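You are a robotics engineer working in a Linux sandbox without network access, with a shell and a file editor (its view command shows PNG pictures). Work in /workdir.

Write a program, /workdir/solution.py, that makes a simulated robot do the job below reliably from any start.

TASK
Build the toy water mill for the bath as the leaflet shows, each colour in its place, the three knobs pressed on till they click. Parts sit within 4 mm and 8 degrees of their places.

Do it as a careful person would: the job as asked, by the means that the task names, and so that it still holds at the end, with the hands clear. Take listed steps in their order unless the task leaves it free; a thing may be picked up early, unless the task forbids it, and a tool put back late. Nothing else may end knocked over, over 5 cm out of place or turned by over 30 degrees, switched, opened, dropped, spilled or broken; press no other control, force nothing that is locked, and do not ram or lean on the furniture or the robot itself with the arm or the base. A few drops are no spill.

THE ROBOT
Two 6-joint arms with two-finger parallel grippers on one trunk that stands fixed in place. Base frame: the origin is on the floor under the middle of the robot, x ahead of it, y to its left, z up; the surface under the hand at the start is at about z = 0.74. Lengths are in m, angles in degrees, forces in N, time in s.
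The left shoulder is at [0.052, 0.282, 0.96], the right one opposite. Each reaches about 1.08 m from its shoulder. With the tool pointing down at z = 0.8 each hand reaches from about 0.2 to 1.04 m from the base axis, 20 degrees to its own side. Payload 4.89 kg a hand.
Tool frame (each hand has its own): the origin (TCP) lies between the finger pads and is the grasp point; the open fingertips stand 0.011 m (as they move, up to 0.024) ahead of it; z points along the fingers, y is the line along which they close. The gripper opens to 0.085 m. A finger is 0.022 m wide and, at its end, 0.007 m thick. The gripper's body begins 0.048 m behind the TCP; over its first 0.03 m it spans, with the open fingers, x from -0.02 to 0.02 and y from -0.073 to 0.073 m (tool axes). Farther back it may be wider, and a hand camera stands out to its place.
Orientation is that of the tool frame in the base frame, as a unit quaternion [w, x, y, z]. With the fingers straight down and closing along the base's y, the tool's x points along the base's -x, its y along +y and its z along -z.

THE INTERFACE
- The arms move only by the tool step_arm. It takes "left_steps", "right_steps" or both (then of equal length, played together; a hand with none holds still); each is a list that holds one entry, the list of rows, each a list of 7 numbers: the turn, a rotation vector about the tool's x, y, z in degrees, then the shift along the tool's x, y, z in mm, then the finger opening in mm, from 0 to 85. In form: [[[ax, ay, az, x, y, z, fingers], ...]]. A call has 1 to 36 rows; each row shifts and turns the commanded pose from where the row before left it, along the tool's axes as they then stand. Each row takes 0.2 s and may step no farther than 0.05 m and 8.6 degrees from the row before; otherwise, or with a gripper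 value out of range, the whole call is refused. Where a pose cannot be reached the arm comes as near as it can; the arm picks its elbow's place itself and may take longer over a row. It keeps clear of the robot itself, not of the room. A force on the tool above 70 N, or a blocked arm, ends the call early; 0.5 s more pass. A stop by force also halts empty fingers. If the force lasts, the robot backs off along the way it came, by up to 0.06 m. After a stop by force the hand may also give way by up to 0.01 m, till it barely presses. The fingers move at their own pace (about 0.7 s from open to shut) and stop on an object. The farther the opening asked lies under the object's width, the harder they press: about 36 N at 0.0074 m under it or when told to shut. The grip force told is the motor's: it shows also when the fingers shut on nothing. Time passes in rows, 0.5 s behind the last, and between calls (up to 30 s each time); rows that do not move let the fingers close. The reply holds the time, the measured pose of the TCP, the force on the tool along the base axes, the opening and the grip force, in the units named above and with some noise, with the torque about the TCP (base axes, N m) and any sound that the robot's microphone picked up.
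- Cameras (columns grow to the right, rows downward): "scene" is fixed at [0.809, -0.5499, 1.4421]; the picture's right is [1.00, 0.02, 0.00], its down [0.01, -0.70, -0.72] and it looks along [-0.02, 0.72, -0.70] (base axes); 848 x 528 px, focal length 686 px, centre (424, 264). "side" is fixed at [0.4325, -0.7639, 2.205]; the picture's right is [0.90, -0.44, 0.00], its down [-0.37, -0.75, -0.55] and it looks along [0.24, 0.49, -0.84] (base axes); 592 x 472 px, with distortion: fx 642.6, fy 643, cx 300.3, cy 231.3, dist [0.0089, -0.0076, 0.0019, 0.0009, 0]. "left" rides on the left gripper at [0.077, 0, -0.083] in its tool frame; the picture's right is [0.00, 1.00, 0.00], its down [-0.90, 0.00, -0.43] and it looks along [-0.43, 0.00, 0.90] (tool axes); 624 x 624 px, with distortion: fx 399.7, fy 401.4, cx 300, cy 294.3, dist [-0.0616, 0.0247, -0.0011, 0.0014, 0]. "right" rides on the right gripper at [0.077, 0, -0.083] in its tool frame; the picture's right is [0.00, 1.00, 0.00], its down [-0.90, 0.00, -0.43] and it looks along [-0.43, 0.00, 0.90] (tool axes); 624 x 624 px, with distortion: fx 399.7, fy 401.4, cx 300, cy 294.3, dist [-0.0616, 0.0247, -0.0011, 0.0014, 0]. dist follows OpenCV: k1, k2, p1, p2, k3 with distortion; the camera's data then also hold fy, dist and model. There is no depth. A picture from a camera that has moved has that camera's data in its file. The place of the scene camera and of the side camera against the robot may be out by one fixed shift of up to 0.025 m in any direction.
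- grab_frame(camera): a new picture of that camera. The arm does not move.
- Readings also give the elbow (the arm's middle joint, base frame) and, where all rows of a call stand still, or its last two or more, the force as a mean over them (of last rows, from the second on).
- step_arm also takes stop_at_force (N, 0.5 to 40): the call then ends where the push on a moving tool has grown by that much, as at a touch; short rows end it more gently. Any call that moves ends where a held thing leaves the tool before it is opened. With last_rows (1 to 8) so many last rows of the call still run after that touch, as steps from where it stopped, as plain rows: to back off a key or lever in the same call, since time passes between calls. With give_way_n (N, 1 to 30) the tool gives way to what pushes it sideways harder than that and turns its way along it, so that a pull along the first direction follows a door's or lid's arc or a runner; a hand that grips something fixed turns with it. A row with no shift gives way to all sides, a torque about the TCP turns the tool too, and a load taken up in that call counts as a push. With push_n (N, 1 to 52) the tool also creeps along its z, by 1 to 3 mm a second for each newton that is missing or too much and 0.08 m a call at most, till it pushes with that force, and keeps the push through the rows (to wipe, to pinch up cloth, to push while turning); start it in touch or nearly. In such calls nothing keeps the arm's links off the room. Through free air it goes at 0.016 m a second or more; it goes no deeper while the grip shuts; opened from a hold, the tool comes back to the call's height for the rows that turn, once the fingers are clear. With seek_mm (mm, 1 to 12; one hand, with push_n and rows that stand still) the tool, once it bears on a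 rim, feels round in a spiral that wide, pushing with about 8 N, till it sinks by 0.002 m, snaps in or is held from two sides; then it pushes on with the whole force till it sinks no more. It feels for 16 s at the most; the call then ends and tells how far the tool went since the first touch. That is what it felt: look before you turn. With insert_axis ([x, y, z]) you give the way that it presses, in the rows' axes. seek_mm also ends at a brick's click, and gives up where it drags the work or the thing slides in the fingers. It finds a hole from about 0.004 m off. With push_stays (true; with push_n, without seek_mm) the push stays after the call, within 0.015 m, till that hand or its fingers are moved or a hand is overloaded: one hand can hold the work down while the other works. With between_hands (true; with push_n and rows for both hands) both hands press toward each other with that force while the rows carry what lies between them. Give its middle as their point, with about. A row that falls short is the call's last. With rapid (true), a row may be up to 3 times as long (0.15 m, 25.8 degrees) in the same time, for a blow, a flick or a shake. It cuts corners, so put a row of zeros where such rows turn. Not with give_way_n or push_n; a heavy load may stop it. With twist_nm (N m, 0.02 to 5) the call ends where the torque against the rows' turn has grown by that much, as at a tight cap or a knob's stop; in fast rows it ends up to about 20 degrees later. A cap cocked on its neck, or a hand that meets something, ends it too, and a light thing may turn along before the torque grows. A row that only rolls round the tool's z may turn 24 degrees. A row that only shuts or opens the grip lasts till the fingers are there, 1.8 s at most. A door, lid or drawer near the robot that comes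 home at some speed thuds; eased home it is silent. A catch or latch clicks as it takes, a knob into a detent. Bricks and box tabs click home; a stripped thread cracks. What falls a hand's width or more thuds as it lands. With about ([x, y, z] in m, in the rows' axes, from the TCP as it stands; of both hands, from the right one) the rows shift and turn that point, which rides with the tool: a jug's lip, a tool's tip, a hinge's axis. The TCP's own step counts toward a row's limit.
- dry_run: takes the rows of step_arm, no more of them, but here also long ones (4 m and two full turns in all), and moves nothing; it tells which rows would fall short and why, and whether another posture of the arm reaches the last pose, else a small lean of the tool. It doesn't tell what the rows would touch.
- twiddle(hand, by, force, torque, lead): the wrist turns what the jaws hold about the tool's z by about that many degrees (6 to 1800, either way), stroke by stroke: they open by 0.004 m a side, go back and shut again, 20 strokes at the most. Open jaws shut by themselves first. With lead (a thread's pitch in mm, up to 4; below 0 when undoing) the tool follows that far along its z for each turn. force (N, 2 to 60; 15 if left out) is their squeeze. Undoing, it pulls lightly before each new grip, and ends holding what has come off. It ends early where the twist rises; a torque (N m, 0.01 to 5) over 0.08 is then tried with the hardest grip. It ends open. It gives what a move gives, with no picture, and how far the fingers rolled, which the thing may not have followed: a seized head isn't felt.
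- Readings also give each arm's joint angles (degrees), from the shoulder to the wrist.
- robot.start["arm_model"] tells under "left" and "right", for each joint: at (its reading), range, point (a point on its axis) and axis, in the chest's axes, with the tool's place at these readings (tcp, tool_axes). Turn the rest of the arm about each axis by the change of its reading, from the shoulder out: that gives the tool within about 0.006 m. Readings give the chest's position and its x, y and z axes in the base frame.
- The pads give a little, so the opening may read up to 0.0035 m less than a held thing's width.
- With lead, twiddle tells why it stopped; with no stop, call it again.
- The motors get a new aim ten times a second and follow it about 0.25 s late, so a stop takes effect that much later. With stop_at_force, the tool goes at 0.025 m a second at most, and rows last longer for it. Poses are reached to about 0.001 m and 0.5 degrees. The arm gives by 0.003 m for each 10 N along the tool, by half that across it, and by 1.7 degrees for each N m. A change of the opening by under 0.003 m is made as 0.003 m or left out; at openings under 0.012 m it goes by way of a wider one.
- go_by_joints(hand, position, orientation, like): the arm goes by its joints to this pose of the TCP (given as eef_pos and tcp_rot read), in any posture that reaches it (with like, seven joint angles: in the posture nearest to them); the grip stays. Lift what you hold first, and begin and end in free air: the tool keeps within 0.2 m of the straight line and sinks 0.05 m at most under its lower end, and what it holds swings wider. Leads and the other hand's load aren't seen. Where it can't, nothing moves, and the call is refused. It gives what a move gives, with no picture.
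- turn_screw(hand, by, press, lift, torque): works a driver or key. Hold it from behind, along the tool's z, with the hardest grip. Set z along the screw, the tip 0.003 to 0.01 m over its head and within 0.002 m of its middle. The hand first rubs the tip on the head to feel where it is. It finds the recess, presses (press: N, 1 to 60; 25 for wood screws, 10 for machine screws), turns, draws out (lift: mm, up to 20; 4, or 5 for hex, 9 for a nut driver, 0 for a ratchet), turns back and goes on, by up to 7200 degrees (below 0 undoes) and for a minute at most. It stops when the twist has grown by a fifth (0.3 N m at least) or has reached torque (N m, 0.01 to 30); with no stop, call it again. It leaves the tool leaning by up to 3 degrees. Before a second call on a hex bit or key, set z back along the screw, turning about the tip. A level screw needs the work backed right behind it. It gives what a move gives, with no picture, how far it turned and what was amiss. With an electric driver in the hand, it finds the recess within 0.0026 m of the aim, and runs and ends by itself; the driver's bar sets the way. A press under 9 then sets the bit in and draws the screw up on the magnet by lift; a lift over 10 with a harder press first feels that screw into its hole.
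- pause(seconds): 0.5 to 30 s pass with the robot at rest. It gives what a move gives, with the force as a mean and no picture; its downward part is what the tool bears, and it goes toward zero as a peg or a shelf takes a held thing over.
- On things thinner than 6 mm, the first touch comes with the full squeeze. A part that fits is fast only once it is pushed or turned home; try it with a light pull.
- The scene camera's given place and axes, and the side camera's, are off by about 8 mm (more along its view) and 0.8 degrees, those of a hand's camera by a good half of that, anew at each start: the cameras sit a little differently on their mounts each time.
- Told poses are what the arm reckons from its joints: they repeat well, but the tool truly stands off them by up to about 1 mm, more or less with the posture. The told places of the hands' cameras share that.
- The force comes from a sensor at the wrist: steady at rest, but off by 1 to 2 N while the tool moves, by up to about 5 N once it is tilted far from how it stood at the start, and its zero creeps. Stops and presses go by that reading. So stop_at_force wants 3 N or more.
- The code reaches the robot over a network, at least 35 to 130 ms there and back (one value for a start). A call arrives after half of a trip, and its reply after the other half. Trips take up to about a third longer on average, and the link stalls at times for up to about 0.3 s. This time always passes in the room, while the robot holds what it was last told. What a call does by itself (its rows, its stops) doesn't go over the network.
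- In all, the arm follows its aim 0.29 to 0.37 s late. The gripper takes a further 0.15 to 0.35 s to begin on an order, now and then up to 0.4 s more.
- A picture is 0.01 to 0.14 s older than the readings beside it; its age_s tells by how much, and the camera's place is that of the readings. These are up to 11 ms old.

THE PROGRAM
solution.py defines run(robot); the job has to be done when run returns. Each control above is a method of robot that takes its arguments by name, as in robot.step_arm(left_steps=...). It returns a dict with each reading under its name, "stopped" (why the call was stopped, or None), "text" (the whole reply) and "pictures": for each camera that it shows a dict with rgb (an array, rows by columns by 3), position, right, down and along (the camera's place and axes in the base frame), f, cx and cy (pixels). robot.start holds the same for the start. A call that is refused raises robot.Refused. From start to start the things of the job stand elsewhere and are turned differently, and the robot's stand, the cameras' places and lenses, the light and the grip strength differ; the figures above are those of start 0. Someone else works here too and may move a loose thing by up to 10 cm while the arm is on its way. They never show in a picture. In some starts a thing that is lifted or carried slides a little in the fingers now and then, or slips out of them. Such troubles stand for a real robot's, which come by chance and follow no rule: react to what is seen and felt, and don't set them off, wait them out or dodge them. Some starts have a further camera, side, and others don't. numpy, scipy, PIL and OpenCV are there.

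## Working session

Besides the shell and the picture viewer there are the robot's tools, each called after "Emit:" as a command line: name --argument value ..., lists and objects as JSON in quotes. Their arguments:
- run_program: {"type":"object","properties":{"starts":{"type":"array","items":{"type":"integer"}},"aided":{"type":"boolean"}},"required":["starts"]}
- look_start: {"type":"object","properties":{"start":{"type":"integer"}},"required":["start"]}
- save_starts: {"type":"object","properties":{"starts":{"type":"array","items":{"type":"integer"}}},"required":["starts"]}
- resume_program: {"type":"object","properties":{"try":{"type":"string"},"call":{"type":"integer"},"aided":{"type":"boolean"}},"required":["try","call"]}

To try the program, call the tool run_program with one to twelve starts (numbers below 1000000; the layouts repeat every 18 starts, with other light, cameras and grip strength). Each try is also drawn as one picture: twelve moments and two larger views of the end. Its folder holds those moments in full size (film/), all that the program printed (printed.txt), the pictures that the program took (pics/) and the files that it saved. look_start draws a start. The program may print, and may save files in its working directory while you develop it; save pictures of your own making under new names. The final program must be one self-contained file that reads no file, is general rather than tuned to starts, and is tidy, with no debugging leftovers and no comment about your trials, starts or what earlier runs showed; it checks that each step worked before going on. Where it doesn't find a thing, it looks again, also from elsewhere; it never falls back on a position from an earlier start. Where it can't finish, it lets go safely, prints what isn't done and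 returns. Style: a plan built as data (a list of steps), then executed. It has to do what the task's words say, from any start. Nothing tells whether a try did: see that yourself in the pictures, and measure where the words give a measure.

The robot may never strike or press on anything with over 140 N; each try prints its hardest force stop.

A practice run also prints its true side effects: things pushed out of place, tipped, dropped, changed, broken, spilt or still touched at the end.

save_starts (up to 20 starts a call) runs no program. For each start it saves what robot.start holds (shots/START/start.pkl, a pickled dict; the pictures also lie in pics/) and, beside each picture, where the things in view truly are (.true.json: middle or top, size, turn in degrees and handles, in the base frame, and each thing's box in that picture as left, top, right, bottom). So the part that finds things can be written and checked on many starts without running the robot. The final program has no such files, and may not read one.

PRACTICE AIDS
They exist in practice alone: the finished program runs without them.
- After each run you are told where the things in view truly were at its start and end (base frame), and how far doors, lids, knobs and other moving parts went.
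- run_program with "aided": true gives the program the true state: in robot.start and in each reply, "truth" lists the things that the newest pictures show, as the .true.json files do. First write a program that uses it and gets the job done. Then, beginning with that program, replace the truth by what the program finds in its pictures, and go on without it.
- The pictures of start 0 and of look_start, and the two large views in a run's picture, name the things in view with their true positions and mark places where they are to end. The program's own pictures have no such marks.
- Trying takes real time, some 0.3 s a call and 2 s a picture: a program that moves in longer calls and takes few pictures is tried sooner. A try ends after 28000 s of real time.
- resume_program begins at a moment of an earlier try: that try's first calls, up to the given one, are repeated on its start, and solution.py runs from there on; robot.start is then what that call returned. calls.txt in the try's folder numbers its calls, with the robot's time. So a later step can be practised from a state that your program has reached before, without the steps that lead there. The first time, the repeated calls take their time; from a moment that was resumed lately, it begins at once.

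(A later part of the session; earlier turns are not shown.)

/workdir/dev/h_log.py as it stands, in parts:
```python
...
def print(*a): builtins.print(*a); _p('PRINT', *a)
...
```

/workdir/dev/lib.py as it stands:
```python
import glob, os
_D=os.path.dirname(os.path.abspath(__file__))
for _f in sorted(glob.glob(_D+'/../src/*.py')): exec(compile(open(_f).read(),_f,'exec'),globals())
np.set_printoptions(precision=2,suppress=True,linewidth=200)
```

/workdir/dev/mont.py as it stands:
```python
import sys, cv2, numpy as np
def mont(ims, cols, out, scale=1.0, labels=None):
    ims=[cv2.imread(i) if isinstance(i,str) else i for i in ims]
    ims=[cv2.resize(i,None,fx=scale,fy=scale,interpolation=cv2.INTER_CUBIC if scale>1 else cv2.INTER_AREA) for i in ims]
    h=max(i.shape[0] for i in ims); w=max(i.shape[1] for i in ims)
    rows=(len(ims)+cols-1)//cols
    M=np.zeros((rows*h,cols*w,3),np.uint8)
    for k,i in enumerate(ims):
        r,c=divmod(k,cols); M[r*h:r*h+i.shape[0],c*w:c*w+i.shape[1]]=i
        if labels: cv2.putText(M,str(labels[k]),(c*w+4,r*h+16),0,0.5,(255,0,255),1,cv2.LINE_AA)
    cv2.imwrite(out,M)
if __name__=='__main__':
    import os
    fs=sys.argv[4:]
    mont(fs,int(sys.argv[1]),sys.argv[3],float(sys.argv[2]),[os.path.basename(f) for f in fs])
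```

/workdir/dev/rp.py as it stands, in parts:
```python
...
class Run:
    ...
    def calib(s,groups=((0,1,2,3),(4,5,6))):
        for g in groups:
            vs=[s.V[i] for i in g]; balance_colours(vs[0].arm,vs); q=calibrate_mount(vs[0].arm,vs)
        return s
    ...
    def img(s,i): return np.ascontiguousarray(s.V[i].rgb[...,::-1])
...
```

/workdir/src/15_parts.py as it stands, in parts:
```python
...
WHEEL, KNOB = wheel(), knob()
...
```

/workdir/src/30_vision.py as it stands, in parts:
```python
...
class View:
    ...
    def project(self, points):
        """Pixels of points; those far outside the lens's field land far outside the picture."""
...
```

```bash
cd /workdir; cat src/60_planning.py
```

```text
# ---------------------------------------------------------------------------------------------
# Planning grasps and ways. Every part is approached and left straight from above.
# ---------------------------------------------------------------------------------------------

# An empty hand travels over the tallest loose part, wherever that is; a part is carried low, lest it fall far.
TRAVEL_FLOOR, CARRY_FLOOR = TABLE + 118, TABLE + 22
# The middle of the table's handiest area, and how near to the table's front edge a part may be brought.
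HANDY, FRONT_LIMIT = np.array([760, 30, TABLE]), 630.0
TAKE_GAP, RELEASE_GAP, CLEARANCE = 6.0, 4.0, 1.2
# How far the fingertips may reach past the middle of a grip.
BITES = (16, 12, 9, 7, 5.5, 4, 2.5, 1, 0)


class Mishap(Exception):
    """Something didn't go as planned."""


class Terrain:
    """The tops of parts, as obstacles for whatever comes from above, and the least height for travel."""
    CORNER, CELLS, CELL = np.array([200.0, -800.0], np.float32), (550, 800), 2.0

    def __init__(self, parts, floor=TRAVEL_FLOOR):
        self.tops, self.floor = {0: np.zeros(self.CELLS, np.float32)}, floor
        for part in parts:
            points = part.points(1.4)
            np.maximum.at(self.tops[0].ravel(), self.cells(points), np.float32(points[:, 2]))

    def cells(self, points):
        rows, columns = (np.clip(np.int32((points[..., k] - self.CORNER[k]) / self.CELL + 0.5), 0, self.CELLS[k] - 1)
                         for k in (0, 1))
        return rows * self.CELLS[1] + columns

    def top(self, cells, margin):
        if margin not in self.tops:
            size = 2 * round(margin / self.CELL) + 1
            form = cv2.MORPH_ELLIPSE if margin < 30 else cv2.MORPH_RECT
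            self.tops[margin] = cv2.dilate(self.tops[0], cv2.getStructuringElement(form, (size, size)))
        return self.tops[margin].ravel()[cells]

    def overlaps(self, points, *margins):
        """How far each set of points has to rise to stand over all that lies within each margin of it."""
        cells = self.cells(points)
        return [(self.top(cells, margin) - points[..., 2]).max(-1) for margin in margins]

    def travel_rise(self, points):
        """How far each set of points has to rise to travel; below zero if it could go lower."""
        return np.maximum(self.overlaps(points, 20)[0] + 20, self.floor - points[..., 2].min(-1))

    def clear_of(self, pose, points):
        """The tool pose, raised till these points on the tool can travel."""
        return raised(pose, max(self.travel_rise(apply(pose, points)), 0))

    def meets_arm(self, arm, angles):
        return self.overlaps(arm.chain.wrist(angles), 70)[0] > -70


@dataclass(frozen=True, eq=False)
class Grasp:
    """The tool's pose in a part's frame, for one of its grips."""
    grip: Grip
    tool: np.ndarray
    bite: float


@lru_cache(maxsize=None)
def grasps_of(shape):
    return [Grasp(grip, shift(*grip.middle) @ swing(Y, np.array(grip.across)) @ turn(Y, lean)
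                  @ shift(z=bite - tip_reach(grip.width)), bite)
            for grip in shape.grips for lean in np.arange(-180, 180, 7.5) for bite in BITES]


def stance_costs(arm, part, tools, width, gap, terrain):
    """How awkward each tool pose is, with the fingers round the part; inf where it can't be taken up."""
    opening = round(width + 2 * gap)
    hand = hand_points(opening) + Z * (tip_reach(width) - tip_reach(opening))
    costs = np.full(len(tools), np.inf)
    upright = (tools[:, 2, 2] < -0.54) & (np.abs(tools[:, 2, 1]) < 0.35)
    unwound = np.einsum("nij,ij->n", tools[:, :3, :3], DOWN[:3, :3]) > -0.85
    live = np.flatnonzero(upright & unwound)
    live = live[apply_each(tools[live], hand[ConvexHull(hand).vertices])[..., 2].min(1) > TABLE + CLEARANCE]
    points = apply_each(tools[live], hand)
    touching, *near = (overlap > -CLEARANCE for overlap in terrain.overlaps(points, 2, 4, 6, 10, 16))
    free = ~touching & (Terrain([part]).overlaps(points, 0)[0] < -CLEARANCE)
    live, points, near = live[free], points[free], np.array(near)[:, free]
    if not len(live):
        return costs
    rise = np.maximum(terrain.travel_rise(points), terrain.travel_rise(part.points(8))) + 15
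    (low, easy), (high, easy_high) = arm.chain.solve(tools[live]), arm.chain.solve(raised(tools[live], rise))
    elbow, roll = np.minimum(low, high)[:, Chain.ELBOW], low[:, Chain.ROLL]
    lean = np.degrees(np.arcsin(-tools[live, 2, 0]))
    cost = np.array([1.5, 0.6, 0.3, 0.15]) @ near + ((lean - 5) / 25) ** 2 + (roll / 100) ** 2
    cost += (np.maximum(35 - elbow, 0) / 14) ** 2 + np.abs(np.degrees(tools[live, 2, 1])) / 2.5
    costs[live] = np.where(easy & easy_high & ~terrain.meets_arm(arm, low), cost, np.inf)
    return costs


def fingertip_stances(leans):
    """Tool poses, all round and at these leans, with the shut fingertips at the origin; and the lean of each."""
    tips = [spin @ turn(Y, -lean) @ DOWN @ shift(z=-tip_reach(0)) for lean in leans for spin in turns(Z, 24)]
    return np.array(tips), np.repeat(leans, 24)


def pressing_stance(arms, knob, terrain):
    """An arm, and the tool's pose in the knob's frame at which its shut fingertips touch the knob's top."""
    tips, leans = fingertip_stances(range(0, 25, 4))
    tips = raised(tips, knob.mesh.high[2])
    costs = np.array([stance_costs(arm, knob, raised(knob.pose @ tips, 8), 0, 0, terrain) for arm in arms])
    costs += (leans / 6) ** 2
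    if np.isinf(costs.min()):
        raise Mishap(f"no hand reaches the {knob.kind}'s top")
    side, k = np.unravel_index(costs.argmin(), costs.shape)
    return arms[side], tips[k]


@dataclass(eq=False)
class Stop:
    """Where a part is let go, and the pose at which it then comes to rest."""
    release: np.ndarray
    rest: np.ndarray
    effort: float = 0.0


@dataclass
class Carry:
    """A way to take a part from a pose to a stop with one grasp. The twins turn it at both ends."""
    cost: float
    arm: Arm = None
    grasp: Grasp = None
    start_twin: np.ndarray = None
    end_twin: np.ndarray = None
    stop: Stop = None


@dataclass
class Shove:
    """A push with shut fingertips: the tool's pose at its start, and the way that it goes."""
    cost: float
    arm: Arm = None
    start: np.ndarray = None
    way: np.ndarray = None


def cheapest(options):
    """The option that costs least; None if none is feasible."""
    return min((option for option in options if option and np.isfinite(option.cost)), key=lambda option: option.cost,
               default=None)


def tipped(shape, rest, other):
    """Poses, tipped on the table from one rest toward another, from which the part drops back into the first."""
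    corners = shape.mesh.hull.points[shape.mesh.hull.vertices]
    toward = max(shape.twins[:, :3, :3] @ other[2, :3] @ rest[:3, :3].T, key=lambda up: up[2])
    axis, poses = np.cross(toward, Z), []
    for degrees in range(5, 85, 5):
        pose = turn(unit(axis), degrees) @ rest
        lowest = min(corners, key=lambda corner: corner @ pose[2, :3])
        poses.append(shift(*apply(rest, lowest) * [1, 1, 0] - apply(pose, lowest)) @ pose)
    heights = [apply(pose, shape.mesh.mass_centre)[2] for pose in poses]
    safe = int(np.argmax(heights)) - 3
    return [poses[safe], poses[safe // 2]] if norm(axis) > 0.3 and safe > 1 else []


def remoteness(spots):
    return norm((spots - HANDY) * [2, 1, 0])


def free_spots(terrain, room, count):
    """Places on the table, well apart, with this much room around them; the handiest first."""
    spots = np.mgrid[660:880:15, -260:520:15, TABLE:TABLE + 1].reshape(3, -1).T
    cramped = sum(terrain.top(terrain.cells(spots), round(room + margin)) > 0 for margin in (12, 25, 40, 55, 90))
    chosen = []
    for k in np.argsort(remoteness(spots) + 90 * cramped):
        if cramped[k] < 5 and len(chosen) < count and all(norm(spots[k] - spot) > 100 for spot in chosen):
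            chosen.append(spots[k])
    return chosen


class Planner:
    """Finds how to carry one part among the others, shunning the tool poses that have failed before."""

    def __init__(self, arms, part, terrain, failed):
        self.arms, self.part, self.terrain, self.failed, self.known = arms, part, terrain, failed, {}
        self.tumbled = (part.pose @ part.shape.twins)[:, 2, 2].max() < 0.98
        self.spots = free_spots(terrain, part.mesh.radius, 3)

    def tool_costs(self, arm, pose, tools, width, gap):
        costs = stance_costs(arm, Part(self.part.kind, pose), tools, width, gap, self.terrain)
        for failed in self.failed:
            near = norm(tools[:, :3, 3] - failed[:3, 3]) < 30
            costs += 8 * near * ramp(norm((tools - failed)[:, :3, :3].reshape(-1, 9)), 1.2, 0.2)
        return costs

    def stances(self, arm, pose, gap):
        """For each grasp, the least cost of holding the part at this pose, and the twin that gives it."""
        key, shape = (arm.side, pose.tobytes(), gap), self.part.shape
            costs = []
            for grip, grasps in itertools.groupby(grasps_of(shape), lambda grasp: grasp.grip):
                tools = (pose @ shape.twins @ np.array([grasp.tool for grasp in grasps])[:, None]).reshape(-1, 4, 4)
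                costs.append(self.tool_costs(arm, pose, tools, grip.width, gap).reshape(-1, len(shape.twins)))
            costs = np.vstack(costs)
            self.known[key] = costs.min(1), shape.twins[costs.argmin(1)]

    def carry(self, start, stop, into_mill=False):
        """The best single grasp from a pose to a stop."""
        grasps, options = grasps_of(self.part.shape), [Carry(np.inf)]
        tools = np.array([grasp.tool for grasp in grasps])
        shallow = np.array([4 / (1 + grasp.bite / 2) for grasp in grasps])
        for arm in self.arms:
            take, start_twins = self.stances(arm, start, TAKE_GAP)
            if np.isfinite(take.min()):
                leave, end_twins = self.stances(arm, stop.release, RELEASE_GAP if into_mill else TAKE_GAP)
                slanting = (stop.release @ end_twins @ tools)[:, 2, 2] > -0.78
                costs = take + leave + shallow + stop.effort + 10 * into_mill * slanting
                k = costs.argmin()
                options.append(Carry(costs[k], arm, grasps[k], start_twins[k], end_twins[k], stop))
        return min(options, key=lambda carry: carry.cost)

    def stopovers(self, spot, yaw):
        """Ways to set the part down at a spot, to be grasped anew: upright or, if it has tumbled, in any way."""
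        shape, stops = self.part.shape, []
        rests = shape.rests if self.tumbled else shape.rests[:1]
        for k, rest in enumerate(rests):
            leaning = [pose for other in rests[k + 1:] for pose in tipped(shape, rest, other)]
            for spin in (0, 90, 180, 270, 45, 225):
                there = shift(*spot) @ turn(Z, yaw + spin)
                if spin == 0 or not (shape.turned and abs(rest[2, 2]) > 0.99):
                    resting = there @ rest
                    stops.append(Stop(resting, resting, 3))
                stops += [Stop(there @ pose, resting, 4 + angle(pose[2, :3], rest[2, :3]) / 12) for pose in leaning]
        return stops

    def first_leg(self, end):
        """The carry to begin with: to the end, or to a stopover from which the end is easier to reach; or None."""
        start = self.part.pose
        if all(np.isinf(self.stances(arm, start, TAKE_GAP)[0].min()) for arm in self.arms):
            return None
        best = self.carry(start, end, into_mill=True)
        cost = best.cost
        for spot in self.spots:
            if cost < (25 if best.stop is not end else 12):
                break
            stops = self.stopovers(spot, heading(end.rest[:, 0]))
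            rests = {id(stop.rest): stop.rest for stop in stops}
            onward = {key: self.carry(rest, end, into_mill=True).cost for key, rest in rests.items()}
            for key in 2 * [*rests] if self.tumbled else ():
                ways = [self.carry(rests[key], stop).cost + onward[id(stop.rest)] for stop in stops]
                onward[key] = min(onward[key], *ways)
            for stop in stops:
                first = self.carry(start, stop)
                if first.cost + onward[id(stop.rest)] < cost:
                    best, cost = first, first.cost + onward[id(stop.rest)]
        return cheapest([best])

    def aside(self):
        """The best carry to a free spot, or None."""
        start = self.part.pose
        stops = [stop for spot in self.spots for stop in self.stopovers(spot, heading(start[:, 0]))]
        return cheapest(self.carry(start, stop) for stop in stops)

    def pushes(self):
        """Pushes as (cost, way, height): they slide the part into the open or, if it is there, topple it."""
        points, pose, middle = self.part.points(3), self.part.pose, self.part.middle
        low, high = points[:, 2].min(), points[:, 2].max()
        tangled, hemmed_in = self.terrain.overlaps(points, 0, 25)
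        for direction in level(circle(1, 16), 0):
            way = 60 * direction
            swept = points + np.linspace(0, way, 7)[1:, None]
            if self.terrain.overlaps(swept, 0)[0].max() > max(tangled, 0) + 2:
                continue
            if direction[0] < 0 and swept[..., 0].min() < FRONT_LIMIT:
                continue
            crowding = sum(overlap > 0 for overlap in self.terrain.overlaps(swept[-1], 4, 12, 25, 40))
            if self.tumbled and hemmed_in < 0 and remoteness(middle) < 330:
                stoutness = np.ptp(points @ direction) / (high - low)
                yield crowding + 6 * stoutness + 4 * (1 + direction @ pose[:3, 2]), way, high - 6
            else:
                for height in np.linspace(low + 2.5, high - 5, 4):
                    yield 3 * crowding + remoteness(middle + way) / 12 + (height - low) / 6, way, height

    def shoves(self, cost, way, height):
        """For each arm, the best stance for a push through the part's centre of mass."""
        pose, direction = self.part.pose, unit(way)
        centre, points = apply(pose, self.part.mesh.mass_centre), self.part.points(3)
        ahead, aside = np.array([direction, np.cross(Z, direction)]) @ (points - centre).T
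        met = ahead[(np.abs(aside) < 14) & (points[:, 2] > height + 2)]
        if not len(met):
            return
        tips, leans = fingertip_stances((0, 20, 35, 50))
        start = shift(*(centre + (met.min() - 18) * direction)[:2], height)
        tools = raised(start @ tips, PAD_HALF_WIDTH * np.sin(np.radians(leans)))
        for arm in self.arms:
            stages = [shift(*gone) for gone in np.linspace(0, way, 5)]
            costs = np.max([self.tool_costs(arm, stage @ pose, stage @ tools, 0, 0) for stage in stages], 0)
            yield Shove(cost + costs.min() / 2, arm, tools[costs.argmin()], way)

    def best_shove(self):
        best = None
        for push in sorted(self.pushes(), key=lambda push: push[0]):
            if not best or push[0] < best.cost:
                best = cheapest([best, *self.shoves(*push)])
        return best


def mileage(poses):
    """How far along a way each of its poses lies, counting turns too."""
    shifts = norm(np.diff(poses[:, :3, 3], axis=0))
    spins = norm(np.diff(poses[:, :3, :3], axis=0).reshape(-1, 9))
    return np.r_[0, np.cumsum(np.maximum(shifts, 150 * spins))]


def route(arm, goal, terrain, cargo, low):
    """A way from the arm's aim to a goal, clear for these points on the tool; if low, it hugs the terrain."""
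    for back in (0, 80, 170):
        poses = np.array([arm.aim, *path(arm.aim, [shift(-back) @ arm.aim, shift(-back) @ goal, goal], 6, 2)])
        rises = terrain.travel_rise(apply_each(poses, cargo))
        rises[[0, -1]] = np.maximum(rises[[0, -1]], 0)
        heights = poses[:, 2, 3] + (rises if low else np.maximum(rises, 0))
        heights = np.minimum(np.maximum.accumulate(heights), np.maximum.accumulate(heights[::-1])[::-1])
        along = mileage(raised(poses, -poses[:, 2, 3]))
        poses[:, 2, 3] = (heights - 2 * np.abs(along - along[:, None])).max(1)
        angles, easy = arm.chain.solve(poses)
        if easy[6:].all() and not terrain.meets_arm(arm, angles)[6:].any():
            _, kept = np.unique(mileage(poses) // 22, return_index=True)
            return [*poses[kept], poses[-1], goal]
    raise Mishap("no free way was found")
```

```bash
cd /workdir; cat src/15_parts.py; cat src/20_hand.py
```

```text
# ---------------------------------------------------------------------------------------------
# The kit, and the plan of its leaflet.
# ---------------------------------------------------------------------------------------------

TABLE = 740.0
PLATE_TOP, BRIDGE_THICKNESS, PILLAR_BODY, SPIGOT, SPINNER_HEIGHT = 14.0, 8.0, 74.0, 8.0, 14.0
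FORK_HEIGHT, AXLE_HEIGHT = 42.0, 34.0
BUOY_PEG = (88.0, -44.0, PLATE_TOP)
LEAFLET_WIDTH = 420.0


@dataclass(frozen=True)
class Grip:
    """Where the pads take a part: their middle, the line along which they close, and the width."""
    middle: tuple
    across: tuple
    width: float


@dataclass(frozen=True, eq=False)
class Shape:
    """A part's body, the turns that leave it as it is, its grips and its main axis.

    A turned part looks the same at any angle about that axis; one that spins may stand at any angle about it.
    """
    mesh: Mesh
    twins: np.ndarray
    grips: tuple = ()
    axis: tuple = (0, 0, 1)
    turned: bool = False
    spins: bool = False

    @cached_property
    def rests(self):
        """The ways in which it can lie on a level top at z = 0, the upright one first."""
        hull, centre, sides = self.mesh.hull, self.mesh.mass_centre, []
        for plane in sorted(np.unique(np.round(hull.equations, 5), axis=0), key=lambda plane: plane[2]):
            rest = shift(z=-plane[3]) @ swing(plane[:3], -Z)
            corners = apply(rest, hull.points[hull.vertices])
            foot = corners[corners[:, 2] < (0.05 if self.turned else 1.2)]
            rolling = 20 * self.turned * np.cross(Z, rest[:3, 2])
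            foot = cv2.convexHull(np.float32(np.vstack([foot - rolling, foot + rolling])[:, :2]))
            *over, height = apply(rest, centre)
            steady = cv2.pointPolygonTest(foot, over, True) > 0.12 * height
            downs = self.twins[:, :3, :3] @ plane[:3]
            if steady and all((downs @ other).max() < 0.985 for other, _ in sides):
                sides.append((plane[:3], rest))
        return [shift(*-apply(rest, self.mesh.middle)[:2]) @ rest for _, rest in sides]


def turns(axis, count):
    return np.array([turn(axis, 360 * k / count) for k in range(count)])


def round_shape(pieces, grips, plain=()):
    """A turned part, gripped at these (height, width) pairs or, if it is short enough, by its ends."""
    mesh = Mesh(pieces, plain)
    grips = [Grip((0, 0, height), (0, 1, 0), width) for height, width in grips]
    if mesh.high[2] < 60:
        grips.append(Grip(tuple(mesh.middle), (0, 0, 1), mesh.high[2]))
    return Shape(mesh, turns(Z, 24), tuple(grips), turned=True)


def peg(x, y, z):
    return apply(shift(x, y, z), lathe([(0, 0), (5.9, 0), (5.9, 15.5), (4.5, 17), (0, 17)], 14))


def fork(x, z):
    side = [(18, 0), (10.5, FORK_HEIGHT), (6.5, FORK_HEIGHT), (3.5, FORK_HEIGHT - 4), (3.5, AXLE_HEIGHT - 3)]
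    cheek = side + [(-across, up) for across, up in side[::-1]]
    return [apply(shift(x, 0, z) @ turn(X, 90), prism(cheek, low, low + 6)) for low in (18, -24)]


def base():
    def rim(inset, z):
        corners = zip([(99, 29.2), (-99, 29.2), (-99, -29.2), (99, -29.2)], range(0, 360, 90))
        return level(np.vstack([circle(35.7 - inset, 7, centre, first, 90) for centre, first in corners]), z)

    rims = [rim(0, 6.8), rim(0, PLATE_TOP - 2), rim(2, PLATE_TOP)]
    plate = skin([rims[0] * Z, *rims, rims[-1] * Z])
    pegs = [peg(x, 0, PLATE_TOP) for x in (-100, 0, 100)] + [peg(*BUOY_PEG)]
    foot = box((-100, -30, 0), (100, 30, 6.8))
    return Shape(Mesh([plate, *pegs, *fork(-50, PLATE_TOP), *fork(50, PLATE_TOP)], [foot]), turns(Z, 1))


def bridge(half_length, holes, forks, middle):
    edge = [(-half_length, -25), (half_length, -25), (half_length, 25), (-half_length, 25)]
    plate = prism(edge, 0, BRIDGE_THICKNESS, [circle(radius, 18, (x, 0)) for x, radius in holes])
    cheeks = [cheek for x in forks for cheek in fork(x, BRIDGE_THICKNESS)]
    grips = tuple(Grip((middle, 0, BRIDGE_THICKNESS / 2), (0, side, 0), 50) for side in ((1, -1) if forks else (1,)))
    twins = turns(Z, 1) if forks else with_flips(turns(Z, 2), BRIDGE_THICKNESS / 2)
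    return Shape(Mesh([plate, *cheeks]), twins, grips, (1, 0, 0))


def with_flips(twins, height):
    return np.vstack([twins, twins @ shift(z=height) @ turn(X, 180) @ shift(z=-height)])


def wheel():
    paddles = [apply(spoke, box((3, -14.8, -1), (28.8, 14.8, 1))) for spoke in turns(Y, 6)]
    disc = lathe([(0, 15), (19.8, 15), (19.8, 16.5), (0, 16.5)], 24)
    axle = apply(turn(X, 90), lathe([(0, -29), (3, -29), (3, 29), (0, 29)], 10))
    mesh = Mesh(paddles + [apply(turn(X, side), disc) for side in (90, -90)], [axle])
    grips = Grip((0, 0, 0), (1, 0, 0), 57.6), Grip((0, 0, 0), (0, 1, 0), 58), Grip((0, 0, 14), (0, 1, 0), 33)
    return Shape(mesh, with_flips(turns(Y, 6), 0), grips, (0, 1, 0), spins=True)


def spinner():
    hub = lathe([(6.5, 0), (11.2, 0), (11.2, SPINNER_HEIGHT), (6.5, SPINNER_HEIGHT), (6.5, 0)])
    blades = [apply(spoke, box((10, -1, 1.3), (25.8, 1, 12.7))) for spoke in turns(Z, 4)]
    grips = (Grip((0, 0, SPINNER_HEIGHT / 2), (0, 1, 0), 51.6),)
    return Shape(Mesh([hub, *blades]), with_flips(turns(Z, 4), SPINNER_HEIGHT / 2), grips, spins=True)


def pillar(height):
    profile = [(0, 0), (10.8, 0), (10.8, PILLAR_BODY), (5.9, PILLAR_BODY), (5.9, height - 1.5), (4.4, height)]
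    return round_shape([lathe(profile + [(0, height)])], [(60, 21.6)])


def funnel(neck, radius, band, height):
    outside = [(0, 0), (11, 0), (11, SPIGOT), (neck, SPIGOT), (radius, band), (radius, height)]
    inside = [(radius - 2, height), (radius - 2, height - 6), (3, SPIGOT + 3), (0, SPIGOT + 3)]
    return round_shape([lathe(outside + inside, 32)], [((band + height) / 2, 2 * radius)])


def buoy():
    body = lathe([(0, 0), (13.9, 0), (13.9, 19.2), (9.9, 26), (0, 26)])
    lamp = lathe([(0, 36), (6.5, 36), (6.45, 42.7), (2, 47), (0, 47)])
    return round_shape([body, lamp], [(11, 27.8)], [lathe([(0, 26.01), (9.9, 26.01), (6.5, 35.99), (0, 35.99)])])


def knob():
    profile = [(0, 0), (10.8, 0), (10.8, 14.5), (9.4, 17.7), (6.2, 19.8), (2.5, 20.8), (0, 20.8)]
    return round_shape([lathe(profile)], [(10, 21.6)])


def sieve():
    profile = [(0, 0), (25, 0), (25, 3), (7, 3), (7, 24.5), (5.5, 26), (0, 26)]
    return round_shape([lathe(profile, 32)], [(16, 14), (1.5, 50)])


def leaflet():
    board = apply(turn(X, -30), box((-LEAFLET_WIDTH / 2, 0, 0), (LEAFLET_WIDTH / 2, 3, 300)))
    return Shape(Mesh([board]), turns(Z, 1))


WHEEL, KNOB = wheel(), knob()
# Each kind's colour and shape, in the order in which they are looked for: the large ones first.
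KINDS = {
    "leaflet": ("white", leaflet()),
    "base": ("blue", base()),
    "long bridge": ("yellow", bridge(120, [(-100, 6.8), (-50, 7), (0, 6.8), (50, 12.5), (100, 6.8)], [-50], -40)),
    "short bridge": ("red", bridge(70, [(-50, 6.8), (0, 12.5), (50, 6.8)], [], 0)),
    "purple pillar": ("purple", pillar(108)),
    "orange pillar": ("orange", pillar(98)),
    "green pillar": ("green", pillar(93)),
    "red wheel": ("red", WHEEL),
    "yellow wheel": ("yellow", WHEEL),
    "pink wheel": ("pink", WHEEL),
    "large funnel": ("blue", funnel(16.1, 28, 32, 44)),
    "small funnel": ("green", funnel(15.6, 20, 25, 36)),
    "buoy": ("red", buoy()),
    "spinner": ("teal", spinner()),
    "sieve": ("white", sieve()),
    "red knob": ("red", KNOB),
    "white knob": ("white", KNOB),
}


@dataclass(frozen=True)
class Step:
    """One part to add: its place in the base's frame, and the parts that take it."""
    name: str
    kind: str
    place: tuple
    on: tuple
    clicks: bool = False


LOWER_DECK = PLATE_TOP + PILLAR_BODY + BRIDGE_THICKNESS
UPPER_DECK = LOWER_DECK + PILLAR_BODY + BRIDGE_THICKNESS
PLAN = [
    Step("red wheel", "red wheel", (-50, 0, PLATE_TOP + AXLE_HEIGHT), ("base",)),
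    Step("yellow wheel", "yellow wheel", (50, 0, PLATE_TOP + AXLE_HEIGHT), ("base",)),
    Step("buoy", "buoy", BUOY_PEG, ("base",)),
    Step("left orange pillar", "orange pillar", (-100, 0, PLATE_TOP), ("base",)),
    Step("middle orange pillar", "orange pillar", (0, 0, PLATE_TOP), ("base",)),
    Step("purple pillar", "purple pillar", (100, 0, PLATE_TOP), ("base",)),
    Step("long bridge", "long bridge", (0, 0, LOWER_DECK - BRIDGE_THICKNESS),
         ("left orange pillar", "middle orange pillar", "purple pillar")),
    Step("pink wheel", "pink wheel", (-50, 0, LOWER_DECK + AXLE_HEIGHT), ("long bridge",)),
    Step("spinner", "spinner", (100, 0, LOWER_DECK), ("purple pillar",)),
    Step("small funnel", "small funnel", (50, 0, LOWER_DECK - SPIGOT), ("long bridge",)),
    Step("red knob", "red knob", (100, 0, LOWER_DECK + SPINNER_HEIGHT), ("purple pillar",), clicks=True),
    Step("left green pillar", "green pillar", (-100, 0, LOWER_DECK), ("left orange pillar",)),
    Step("middle green pillar", "green pillar", (0, 0, LOWER_DECK), ("middle orange pillar",)),
    Step("short bridge", "short bridge", (-50, 0, UPPER_DECK - BRIDGE_THICKNESS),
         ("left green pillar", "middle green pillar")),
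    Step("left white knob", "white knob", (-100, 0, UPPER_DECK), ("left green pillar",), clicks=True),
    Step("middle white knob", "white knob", (0, 0, UPPER_DECK), ("middle green pillar",), clicks=True),
    Step("large funnel", "large funnel", (-50, 0, UPPER_DECK - SPIGOT), ("short bridge",)),
    Step("sieve", "sieve", (-50, 0, UPPER_DECK + 26), ("large funnel",)),
]
PLACES = {"base": (0, 0, 0), **{step.name: step.place for step in PLAN}}


@dataclass(eq=False)
class Part:
    """One piece of the kit, and its pose as far as that is known."""
    kind: str
    pose: np.ndarray = None

    def __post_init__(self):
        self.colour, self.shape = KINDS[self.kind]
        self.mesh = self.shape.mesh

    @property
    def middle(self):
        return apply(self.pose, self.mesh.middle)

    def points(self, spacing):
        return apply(self.pose, self.mesh.surface(spacing)[0])

    def is_at(self, place):
        """Whether it lies at the place, but for its symmetry."""
        axes = (place @ self.shape.twins)[:, :3, :3] @ self.shape.axis
        askew = angle(axes, self.pose[:3, :3] @ self.shape.axis).min()
        return norm((self.middle - apply(place, self.mesh.middle)) / (5, 5, 4)) < 1 and askew < 7

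    def levelled(self, pose, rests):
        """The pose turned about the part's middle into the nearest of these rests, and its height in that rest."""
        frames = [rest @ inverse(twin) for rest in rests for twin in self.shape.twins]
        rest = max(frames, key=lambda frame: frame[2, :3] @ pose[2, :3])
        righting = step_between(np.eye(4), swing(pose[:3, :3] @ rest[2, :3], Z))
        return moved(pose, righting, apply(pose, self.mesh.middle)), rest[2, 3]

    def laid(self, pose):
        """The pose made to lie truly on the table."""
        pose, height = self.levelled(pose, self.shape.rests)
        return raised(pose, TABLE + height - pose[2, 3])

    def settled(self, pose):
        """The pose laid on the table, unless it leans on something or lies on top of it."""
        laid = self.laid(pose)
        corners = self.mesh.corners
        return laid if np.abs(apply(laid, corners) - apply(pose, corners))[:, 2].max() < 4 else pose


# ---------------------------------------------------------------------------------------------
# The hand, in its tool frame.
# ---------------------------------------------------------------------------------------------

DOWN = turn(Y, 180)
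NOMINAL_MOUNT = shift(76.9, 0, -83) @ turn(Y, -25.51) @ turn(Z, 90)
PAD_LENGTH, PAD_HALF_WIDTH, PAD_THICKNESS = 37.5, 11.0, 7.5
PALM, BODY = ((-11, -18, -70), (11, 18, -47)), ((-24, -40, -100), (24, 40, -58))
REAR = [((-62, -45, -175), (42, 45, -78)), ((20, -22, -120), (100, 22, -64)), ((-55, -55, -300), (55, 55, -175))]
# Edges that the hand's camera sees against the table: two ends, and the direction that leads outward.
# A finger's edges are measured from the middle of its pad's tip.
FINGER_EDGES = [((-11, 0, -35), (-11, 0, -7), -Y), ((-7, 0.13, 0), (5, 0.13, 0), -Y),
                ((9.12, 1, -1.2), (9.12, 5, -1.2), X), ((7, 13.3, -12), (7, 13.3, -30), Y)]
PALM_EDGES = [((8.93, 9, -48), (8.93, 14.5, -48), X), ((8.05, 6.5, -48), (5.35, 1.5, -48), X - Y / 2)]


def tip_reach(opening):
    """How far the fingertips stand ahead of the TCP: they swing on links as they close."""
    return np.sqrt(57.5 ** 2 - (opening / 2 - 5.7) ** 2) - 33.0


def finger_boxes(opening):
    """One finger (the one at +y) as boxes: pad, its holder, and the links."""
    inner, tip = opening / 2, tip_reach(opening)
    return [((-PAD_HALF_WIDTH, inner, tip - PAD_LENGTH), (PAD_HALF_WIDTH, inner + PAD_THICKNESS, tip)),
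            ((-8, inner + 7, tip - 40), (8, inner + 14, tip - 8)),
            ((-20, inner + 1, tip - 58), (20, inner + 15, tip - 37)),
            ((-14, inner + 7, tip - 58), (14, inner + 32, tip - 40)),
            ((-20, 6 + inner * 0.3, -85), (20, 54 + inner * 0.45, tip - 56))]


def mirrored(low, high):
    return (low[0], -high[1], low[2]), (high[0], -low[1], high[2])


@lru_cache(maxsize=None)
def hand_meshes(opening):
    """What of the hand can hide things from its camera."""
    pad, *links = finger_boxes(opening)
    finger = [pad] + [(np.subtract(low, 1), np.add(high, 1)) for low, high in links]
    return [Mesh([box(*corners) for corners in finger]), Mesh([box(*mirrored(*corners)) for corners in finger]),
            Mesh([box(*PALM), box(*BODY)])]


@lru_cache(maxsize=None)
def hand_points(opening):
    """Points on the hand that can meet something from above, densest at the fingertips."""
    pad, holder, *links = finger_boxes(opening)
    fingers = [(pad, 4), (holder, 7)] + [(link, 10) for link in links]
    boxes = fingers + [(mirrored(*corners), spacing) for corners, spacing in fingers]
    boxes += [(PALM, 7), (BODY, 12)] + [(corners, 18) for corners in REAR]
    points = []
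    for (low, high), spacing in boxes:
        axes = [np.linspace(a, b, int(np.ceil((b - a) / spacing)) + 1) for a, b in zip(low, high)]
        grid = np.stack(np.meshgrid(*axes), -1).reshape(-1, 3)
        points.append(grid[np.isclose(grid[:, 2], high[2]) | np.isclose(grid[:, 0], low[0])
                           | np.isclose(grid[:, 0], high[0])])
    return np.vstack(points)


def hand_edges(opening):
    """Points on the edges of the hand that its camera sees, and the directions that lead outward."""
    tip = np.array([0, opening / 2, tip_reach(opening)])
    lines = [(np.linspace(a, b, 12) + tip, out) for a, b, out in FINGER_EDGES]
    lines += [(np.linspace(a, b, 12), out) for a, b, out in PALM_EDGES if opening > 35]
    points, out = np.vstack([line for line, _ in lines]), np.repeat([out for _, out in lines], 12, axis=0)
    along = np.repeat([line[-1] - line[0] for line, _ in lines], 12, axis=0)
    across = unit(np.cross(along, points - NOMINAL_MOUNT[:3, 3]))
    across *= np.sign(np.sum(across * out, 1))[:, None]
    return np.vstack([points, points * [1, -1, 1]]), np.vstack([across, across * [1, -1, 1]])
```

```bash
cd /workdir/dev; cat sv.py | head -40; cat > t1.py <<'E'
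from rp import *
R=Run('020_start56').calib()
ims=[]
for i in [99,100,101,113,125,137,149,161]:
    v=R.V[i]; c=v.project(np.array([801,300,752.])).astype(int)
    im=R.img(i); im=cv2.copyMakeBorder(im,80,80,80,80,0)
    ims.append(cv2.resize(im[c[1]+10:c[1]+150,c[0]+10:c[0]+150],(420,420),interpolation=cv2.INTER_CUBIC))
cv2.imwrite('/workdir/view/a.png',np.vstack([np.hstack(ims[:4]),np.hstack(ims[4:])]))
for r in KNOB.rests: print(np.round(r[2],2))
E
python3 t1.py
```

```text
from lib import *
import pickle,json,time,sys
from types import SimpleNamespace as NS
from mont import mont
NAMES={'water mill base':'base','long mill bridge':'long bridge','short mill bridge':'short bridge','mill spinner':'spinner','mill sieve':'sieve','toy buoy':'buoy'}
def kind_of(n): return NAMES.get(n) or n.replace(' mill','').replace(' paddle','')
def truth_of(start):
    T={}
    for f in ('scene','side','left','right'):
        try: th=json.load(open('../shots/%d/pics/000_%s.true.json'%(start%18,f)))['things']
        except FileNotFoundError: continue
        for t in th:
            k=kind_of(t['name']); e=(np.array(t['centre'])*1000,t['yaw'])
            if all(norm(e[0]-o[0])>5 for o in T.get(k,[])): T.setdefault(k,[]).append(e)
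    return T
def load(d):
    arms={s:NS(mount=NOMINAL_MOUNT,gain=np.ones(3,np.float32),side=s) for s in ('left','right')}; V=[]
    for l in pickle.load(open(d+'/log.pkl','rb')):
        c=l['pic']; T=l['pose'].copy(); T[:3,:3]=Rotation.from_matrix(np.array([c['right'],c['down'],c['along']]).T@NOMINAL_MOUNT[:3,:3].T).as_matrix()
        V.append(View(c,T,arms[l['side']],l['width']))
    return arms,V
if __name__=='__main__':
  for n in map(int,sys.argv[1:]):
    arms,V=load('../runs/006_start%d'%n); T=truth_of(n); t=time.time()
    for s,a in arms.items():
        vs=[v for v in V if v.arm is a]; balance_colours(a,vs); calibrate_mount(a,vs); print(n,s,a.gain,step_between(NOMINAL_MOUNT,a.mount))
    print('t %.1f'%(time.time()-t)); known=[]
    for kind in KINDS:
      for _ in range(max(1,sum(s.kind==kind for s in PLAN))):
        p=Part(kind); t=time.time(); G=guesses(p,V,known,p.shape.rests[:1]); t1=time.time()
        F=[fit_part(p,g,V,known,ON_TABLE,(6,4,2.5)) for _,g in G[:3]]
        p.pose=F[0].pose; known.append(p)
        e=min((p.middle-c for c,y in T.get(kind,[(p.middle,0)])),key=norm)[:2]
        print('%-14s'%kind,e,' | '.join('%.2f %.2f %d'%(s,f.support,f.count) for (s,_),f in zip(G,F)),'t %.1f %.1f'%(t1-t,time.time()-t1))
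    for it in range(3):
        for s,a in arms.items(): calibrate_mount(a,[v for v in V if v.arm is a],known)
        for p in known: p.pose=fit_part(p,p.pose,V,known,ON_TABLE,(2.5,)).pose
        print([step_between(NOMINAL_MOUNT,a.mount) for a in arms.values()])
[0. 0. 1. 0.]
[ 0.99  0.16  0.   10.67]
[ 0.   0.  -1.  20.8]
```

View /workdir/view/a.png

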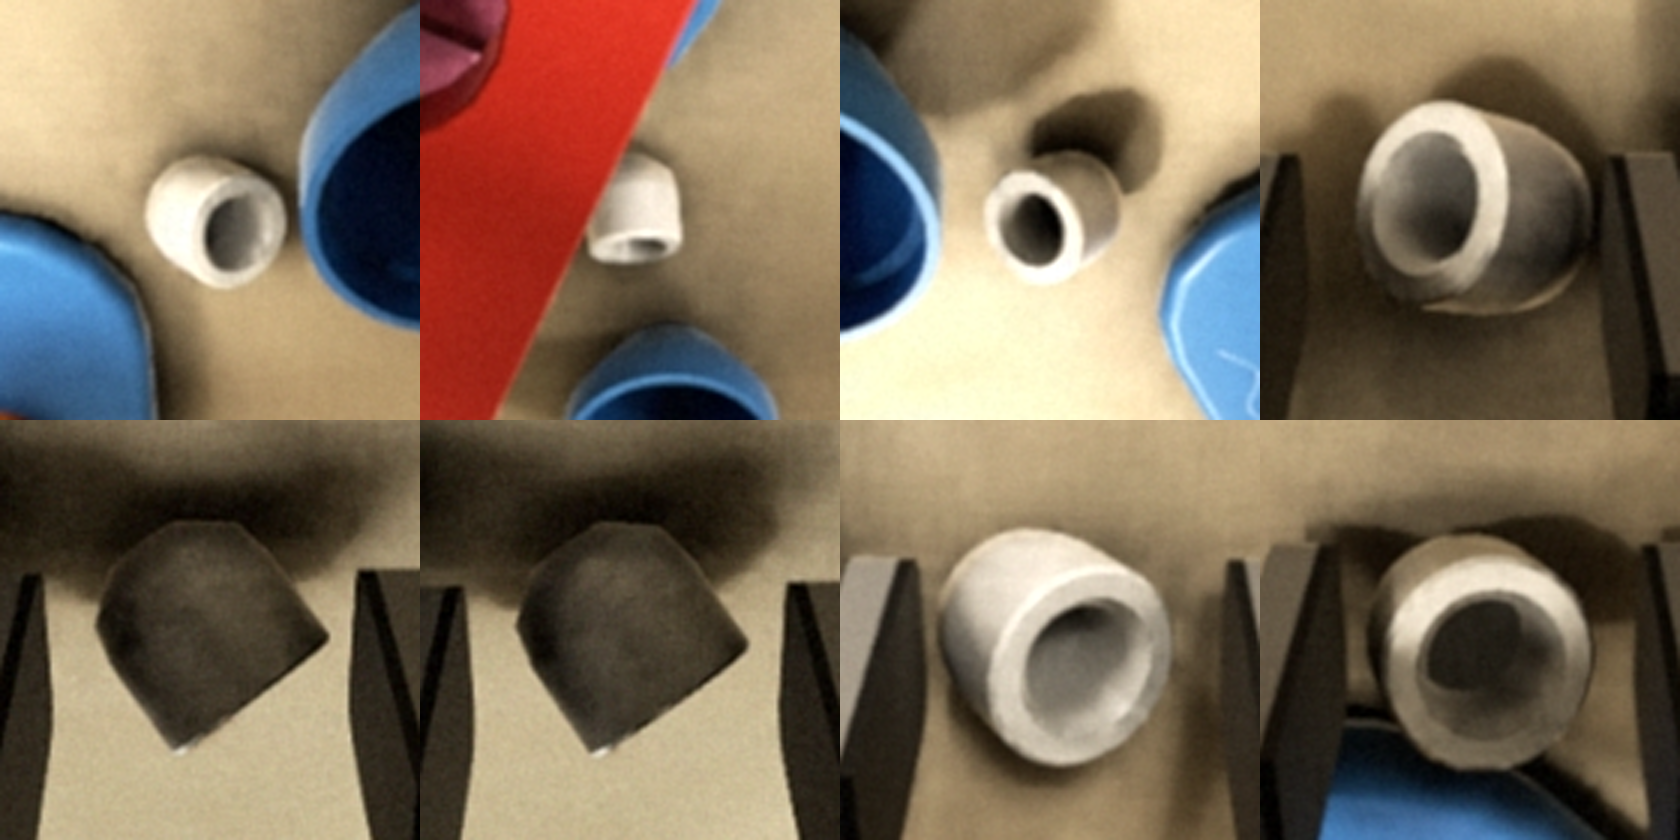

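```bash
cd /workdir/dev; ls -t | head -50; grep -l knob_pose *.py; ls ../runs | tr '\n' ' '; cat ../src/10_geometry.py
```

```text
t1.py
mem.py
h_log.py
r3.py
r2.py
r1.py
replay.py
c4.py
c3.py
c2.py
c1.py
w6.py
w5.py
w4.py
w3.py
w2.py
w1.py
w0.py
h_drop.py
s1.py
k2.py
k1.py
g1.py
summ.py
g2.py
last.py
ed.py
m4.py
m1.py
m3.py
rp.py
m2.py
k5.py
k4.py
t5.py
t4.py
k3.py
h1.py
t3.py
t2.py
sv.py
h_survey.py
build.py
d2.py
d1.py
dims.py
lib.py
col0.py
data0.py
fing0.py
k2.py
002_start0 003_start0 004_start0 005_start0 006_start1 006_start2 006_start3 006_start4 006_start5 006_start6 007_start1 008_start1 009_start1 009_start2 009_start3 010_start1 010_start2 010_start7 010_start8 011_start10 011_start11 011_start12 011_start2 011_start4 011_start5 011_start6 011_start9 012_start10 012_start13 012_start14 012_start15 012_start2 012_start4 013_start0 013_start14 013_start16 013_start17 013_start3 013_start7 014_start14 014_start17 014_start3 014_start5 014_start8 014_start9 015_start18 015_start19 015_start21 015_start24 015_start29 015_start34 016_start20 016_start22 016_start25 016_start28 016_start31 016_start33 017_start20 017_start36 017_start37 017_start39 017_start40 017_start41 017_start42 017_start43 018_start36 019_start44 019_start45 019_start46 019_start47 019_start48 019_start49 019_start50 019_start51 019_start52 019_start53 019_start54 019_start55 020_start56 020_start57 020_start58 020_start59 020_start60 020_start61 020_start62 020_start63 020_start64 020_start65 020_start66 020_start67 import itertools
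from collections import Counter
from contextlib import suppress
from dataclasses import dataclass
from functools import cached_property, lru_cache, partial

import cv2
import numpy as np
from scipy import ndimage
from scipy.spatial import ConvexHull, Delaunay, KDTree
from scipy.spatial.transform import Rotation

# ---------------------------------------------------------------------------------------------
# Geometry. Lengths are in mm, angles in degrees, poses are 4 x 4 matrices.
# ---------------------------------------------------------------------------------------------

X, Y, Z = np.eye(3)


def shift(x=0.0, y=0.0, z=0.0):
    pose = np.eye(4)
    pose[:3, 3] = x, y, z
    return pose


def turn(axis, degrees=1.0):
    pose = np.eye(4)
    pose[:3, :3] = cv2.Rodrigues(np.radians(np.asarray(axis, float) * degrees))[0]
    return pose


def inverse(pose):
    return np.linalg.inv(pose)


def apply(pose, points):
    return np.asarray(points) @ pose[:3, :3].T + pose[:3, 3]


def apply_each(poses, points):
    return np.float32(points) @ np.float32(poses[:, :3, :3]).transpose(0, 2, 1) + np.float32(poses[:, None, :3, 3])


def moved(pose, step, pivot=None):
    """The pose after a step (shift, rotation vector) in its parent's axes, turning about a pivot."""
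    pivot = pose[:3, 3] if pivot is None else pivot
    return shift(*(pivot + step[:3])) @ turn(step[3:]) @ shift(*-pivot) @ pose


def raised(poses, rise):
    poses = poses.copy()
    poses[..., 2, 3] += rise
    return poses


def step_between(start, end):
    spin = Rotation.from_matrix(end[:3, :3] @ start[:3, :3].T).as_rotvec(degrees=True)
    return np.r_[end[:3, 3] - start[:3, 3], spin]


def norm(vectors):
    return np.linalg.norm(vectors, axis=-1)


def unit(vectors):
    return vectors / np.maximum(norm(vectors), 1e-12)[..., None]


def angle(a, b):
    return np.degrees(np.arccos(np.clip(unit(a) @ unit(b), -1, 1)))


def swing(start, end):
    """The least turn that takes one direction to another."""
    axis = np.cross(start, end)
    return turn(unit(axis) if norm(axis) > 1e-9 else X, angle(start, end))


def heading(vector):
    return np.degrees(np.arctan2(vector[1], vector[0]))


def wrapped(degrees, period=360):
    return (degrees + period / 2) % period - period / 2


def circle(radius, sides, centre=(0, 0), first=0.0, sweep=360.0):
    angles = np.radians(first + np.linspace(0, sweep, sides, endpoint=sweep < 360))
    return np.c_[np.cos(angles), np.sin(angles)] * radius + centre


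def skin(rings):
    """Triangles that join closed, counter-clockwise rings of points, from the bottom outward and up."""
    low, high = np.array(rings[:-1]), np.array(rings[1:])
    low_next, high_next = np.roll(low, -1, 1), np.roll(high, -1, 1)
    halves = np.stack([low, low_next, high_next], 2), np.stack([low, high_next, high], 2)
    return np.concatenate(halves).reshape(-1, 3, 3)


def level(ring, z):
    return np.c_[ring, np.full(len(ring), z)]


def lathe(profile, sides=20):
    """A turned body from its (radius, z) profile."""
    return skin([level(circle(radius, sides), z) for radius, z in profile])


def prism(outline, low, high, holes=()):
    """An upright prism on a counter-clockwise outline."""
    loops = [np.array(outline, float)] + [hole[::-1] for hole in holes]
    points = np.vstack(loops)

    def inside(point):
        return sum(cv2.pointPolygonTest(np.float32(loop), tuple(point), False) > 0 for loop in loops) == 1

    caps = [points[corners] for corners in Delaunay(points).simplices if inside(points[corners].mean(0))]
    walls = [skin([level(loop, low), level(loop, high)]) for loop in loops]
    return np.vstack([[level(cap, high) for cap in caps], [level(cap[::-1], low) for cap in caps], *walls])


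def box(low, high):
    (x0, y0, z0), (x1, y1, z1) = low, high
    return prism([(x0, y0), (x1, y0), (x1, y1), (x0, y1)], z0, z1)


class Mesh:
    """Closed pieces of triangles. Plain pieces don't have the thing's colour."""

    def __init__(self, pieces, plain=()):
        faces = np.vstack([*pieces, *plain])
        coloured = np.arange(len(faces)) < sum(map(len, pieces))
        normals = np.cross(faces[:, 1] - faces[:, 0], faces[:, 2] - faces[:, 0])
        real = norm(normals) > 1e-6
        self.faces, self.coloured = faces[real], coloured[real]
        self.normals, self.areas = unit(normals[real]), norm(normals[real]) / 2
        corners = faces.reshape(-1, 3)
        self.low, self.high = corners.min(0), corners.max(0)
        self.middle = (self.low + self.high) / 2
        self.radius = norm(corners - self.middle).max()
        self.corners = np.array(list(itertools.product(*zip(self.low, self.high))))

    @cached_property
    def edges(self):
        """Points along the coloured pieces' ridges: (point, direction, the two faces' normals)."""
        waiting, rows = {}, []
        for index in np.flatnonzero(self.coloured):
            corners = [tuple(corner) for corner in np.round(self.faces[index], 4)]
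            for a, b in zip(corners, corners[1:] + corners[:1]):
                other = waiting.pop((b, a), None)
                if other is None:
                    waiting[a, b] = index
                    continue
                along, normals = np.subtract(b, a), self.normals[[index, other]]
                if np.cross(*normals) @ unit(along) > 0.02:
                    count = int(np.ceil(norm(along) / 2))
                    rows += [(a + along * (k + 0.5) / count, unit(along), *normals) for k in range(count)]
        return np.array(rows).transpose(1, 0, 2)

    @lru_cache(maxsize=None)
    def surface(self, spacing):
        """Evenly spread points on the surface, and whether each lies on a coloured piece."""
        random = np.random.default_rng(0)
        count = min(int(12 * self.areas.sum() / spacing ** 2), 800_000)
        chosen = random.choice(len(self.faces), count, p=self.areas / self.areas.sum())
        points = np.einsum("nk,nkj->nj", random.dirichlet([0.6] * 3, count), self.faces[chosen])
        _, first = np.unique(np.round((points - self.middle) / spacing), axis=0, return_index=True)
        return points[first], self.coloured[chosen[first]]

    @cached_property
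    def hull(self):
        return ConvexHull(np.unique(np.round(self.faces.reshape(-1, 3), 4), axis=0))

    @cached_property
    def mass_centre(self):
        volumes = np.linalg.det(self.faces)
        return volumes @ self.faces.sum(1) / (4 * volumes.sum())

    def cast(self, pose, eye, rays):
        """How far each unit ray from the eye runs to the mesh (inf for a miss), and the face it meets."""
        eye, rays = apply(inverse(pose), eye), rays @ pose[:3, :3]
        depth, face = np.full(len(rays), np.inf), np.zeros(len(rays), int)
        near = np.flatnonzero(norm(np.cross(rays, self.middle - eye)) < self.radius)
        front = np.flatnonzero(np.einsum("nj,nj->n", eye - self.faces[:, 0], self.normals) > 1e-3)
        if len(near) and len(front):
            a, b, c = np.linalg.inv(self.faces[front] - eye).transpose(2, 1, 0).astype(np.float32)
            a, b, c = (rays[near].astype(np.float32) @ corner for corner in (a, b, c))
            nearness = np.where(np.minimum(np.minimum(a, b), c) >= 0, a + b + c, 0)
            face[near] = front[nearness.argmax(1)]
            with np.errstate(divide="ignore"):
                depth[near] = 1 / nearness.max(1)
        return depth, face
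```

```bash
cd /workdir/dev; cat k2.py; cd ../runs; grep -l -E "find (white|red) knob.*\n?" */out.txt | wc -l; grep -n -E "fit (white|red) knob v[23] " */out.txt | awk -F: '{print $1}' | uniq -c
```

```text
from rp import *
C=pickle.load(open('/tmp/knobs.pkl','rb'))
for n,c in enumerate(C):
    if n in (4,6): continue
    others=[Part(*o) for o in c['others']]; p=Part(c['kind']); V=c['views']; t=time.time()
    p.pose=shift(*c['at']-p.mesh.middle); q=knob_pose(p,V,others)
    print(n,q[:3,2].round(2),apply(q,p.mesh.middle).round(1),'%.1fs'%(time.time()-t))
73
      7 009_start1/out.txt
      1 009_start2/out.txt
      1 013_start0/out.txt
      2 013_start14/out.txt
      1 014_start14/out.txt
      2 014_start17/out.txt
     10 014_start3/out.txt
      9 014_start9/out.txt
     10 015_start19/out.txt
     10 015_start29/out.txt
     10 016_start20/out.txt
     30 016_start22/out.txt
    130 016_start25/out.txt
     40 016_start28/out.txt
     20 016_start31/out.txt
     40 016_start33/out.txt
     10 017_start36/out.txt
     60 017_start42/out.txt
     10 019_start44/out.txt
     20 019_start47/out.txt
     70 020_start56/out.txtgrep: warning: stray \ before n
```

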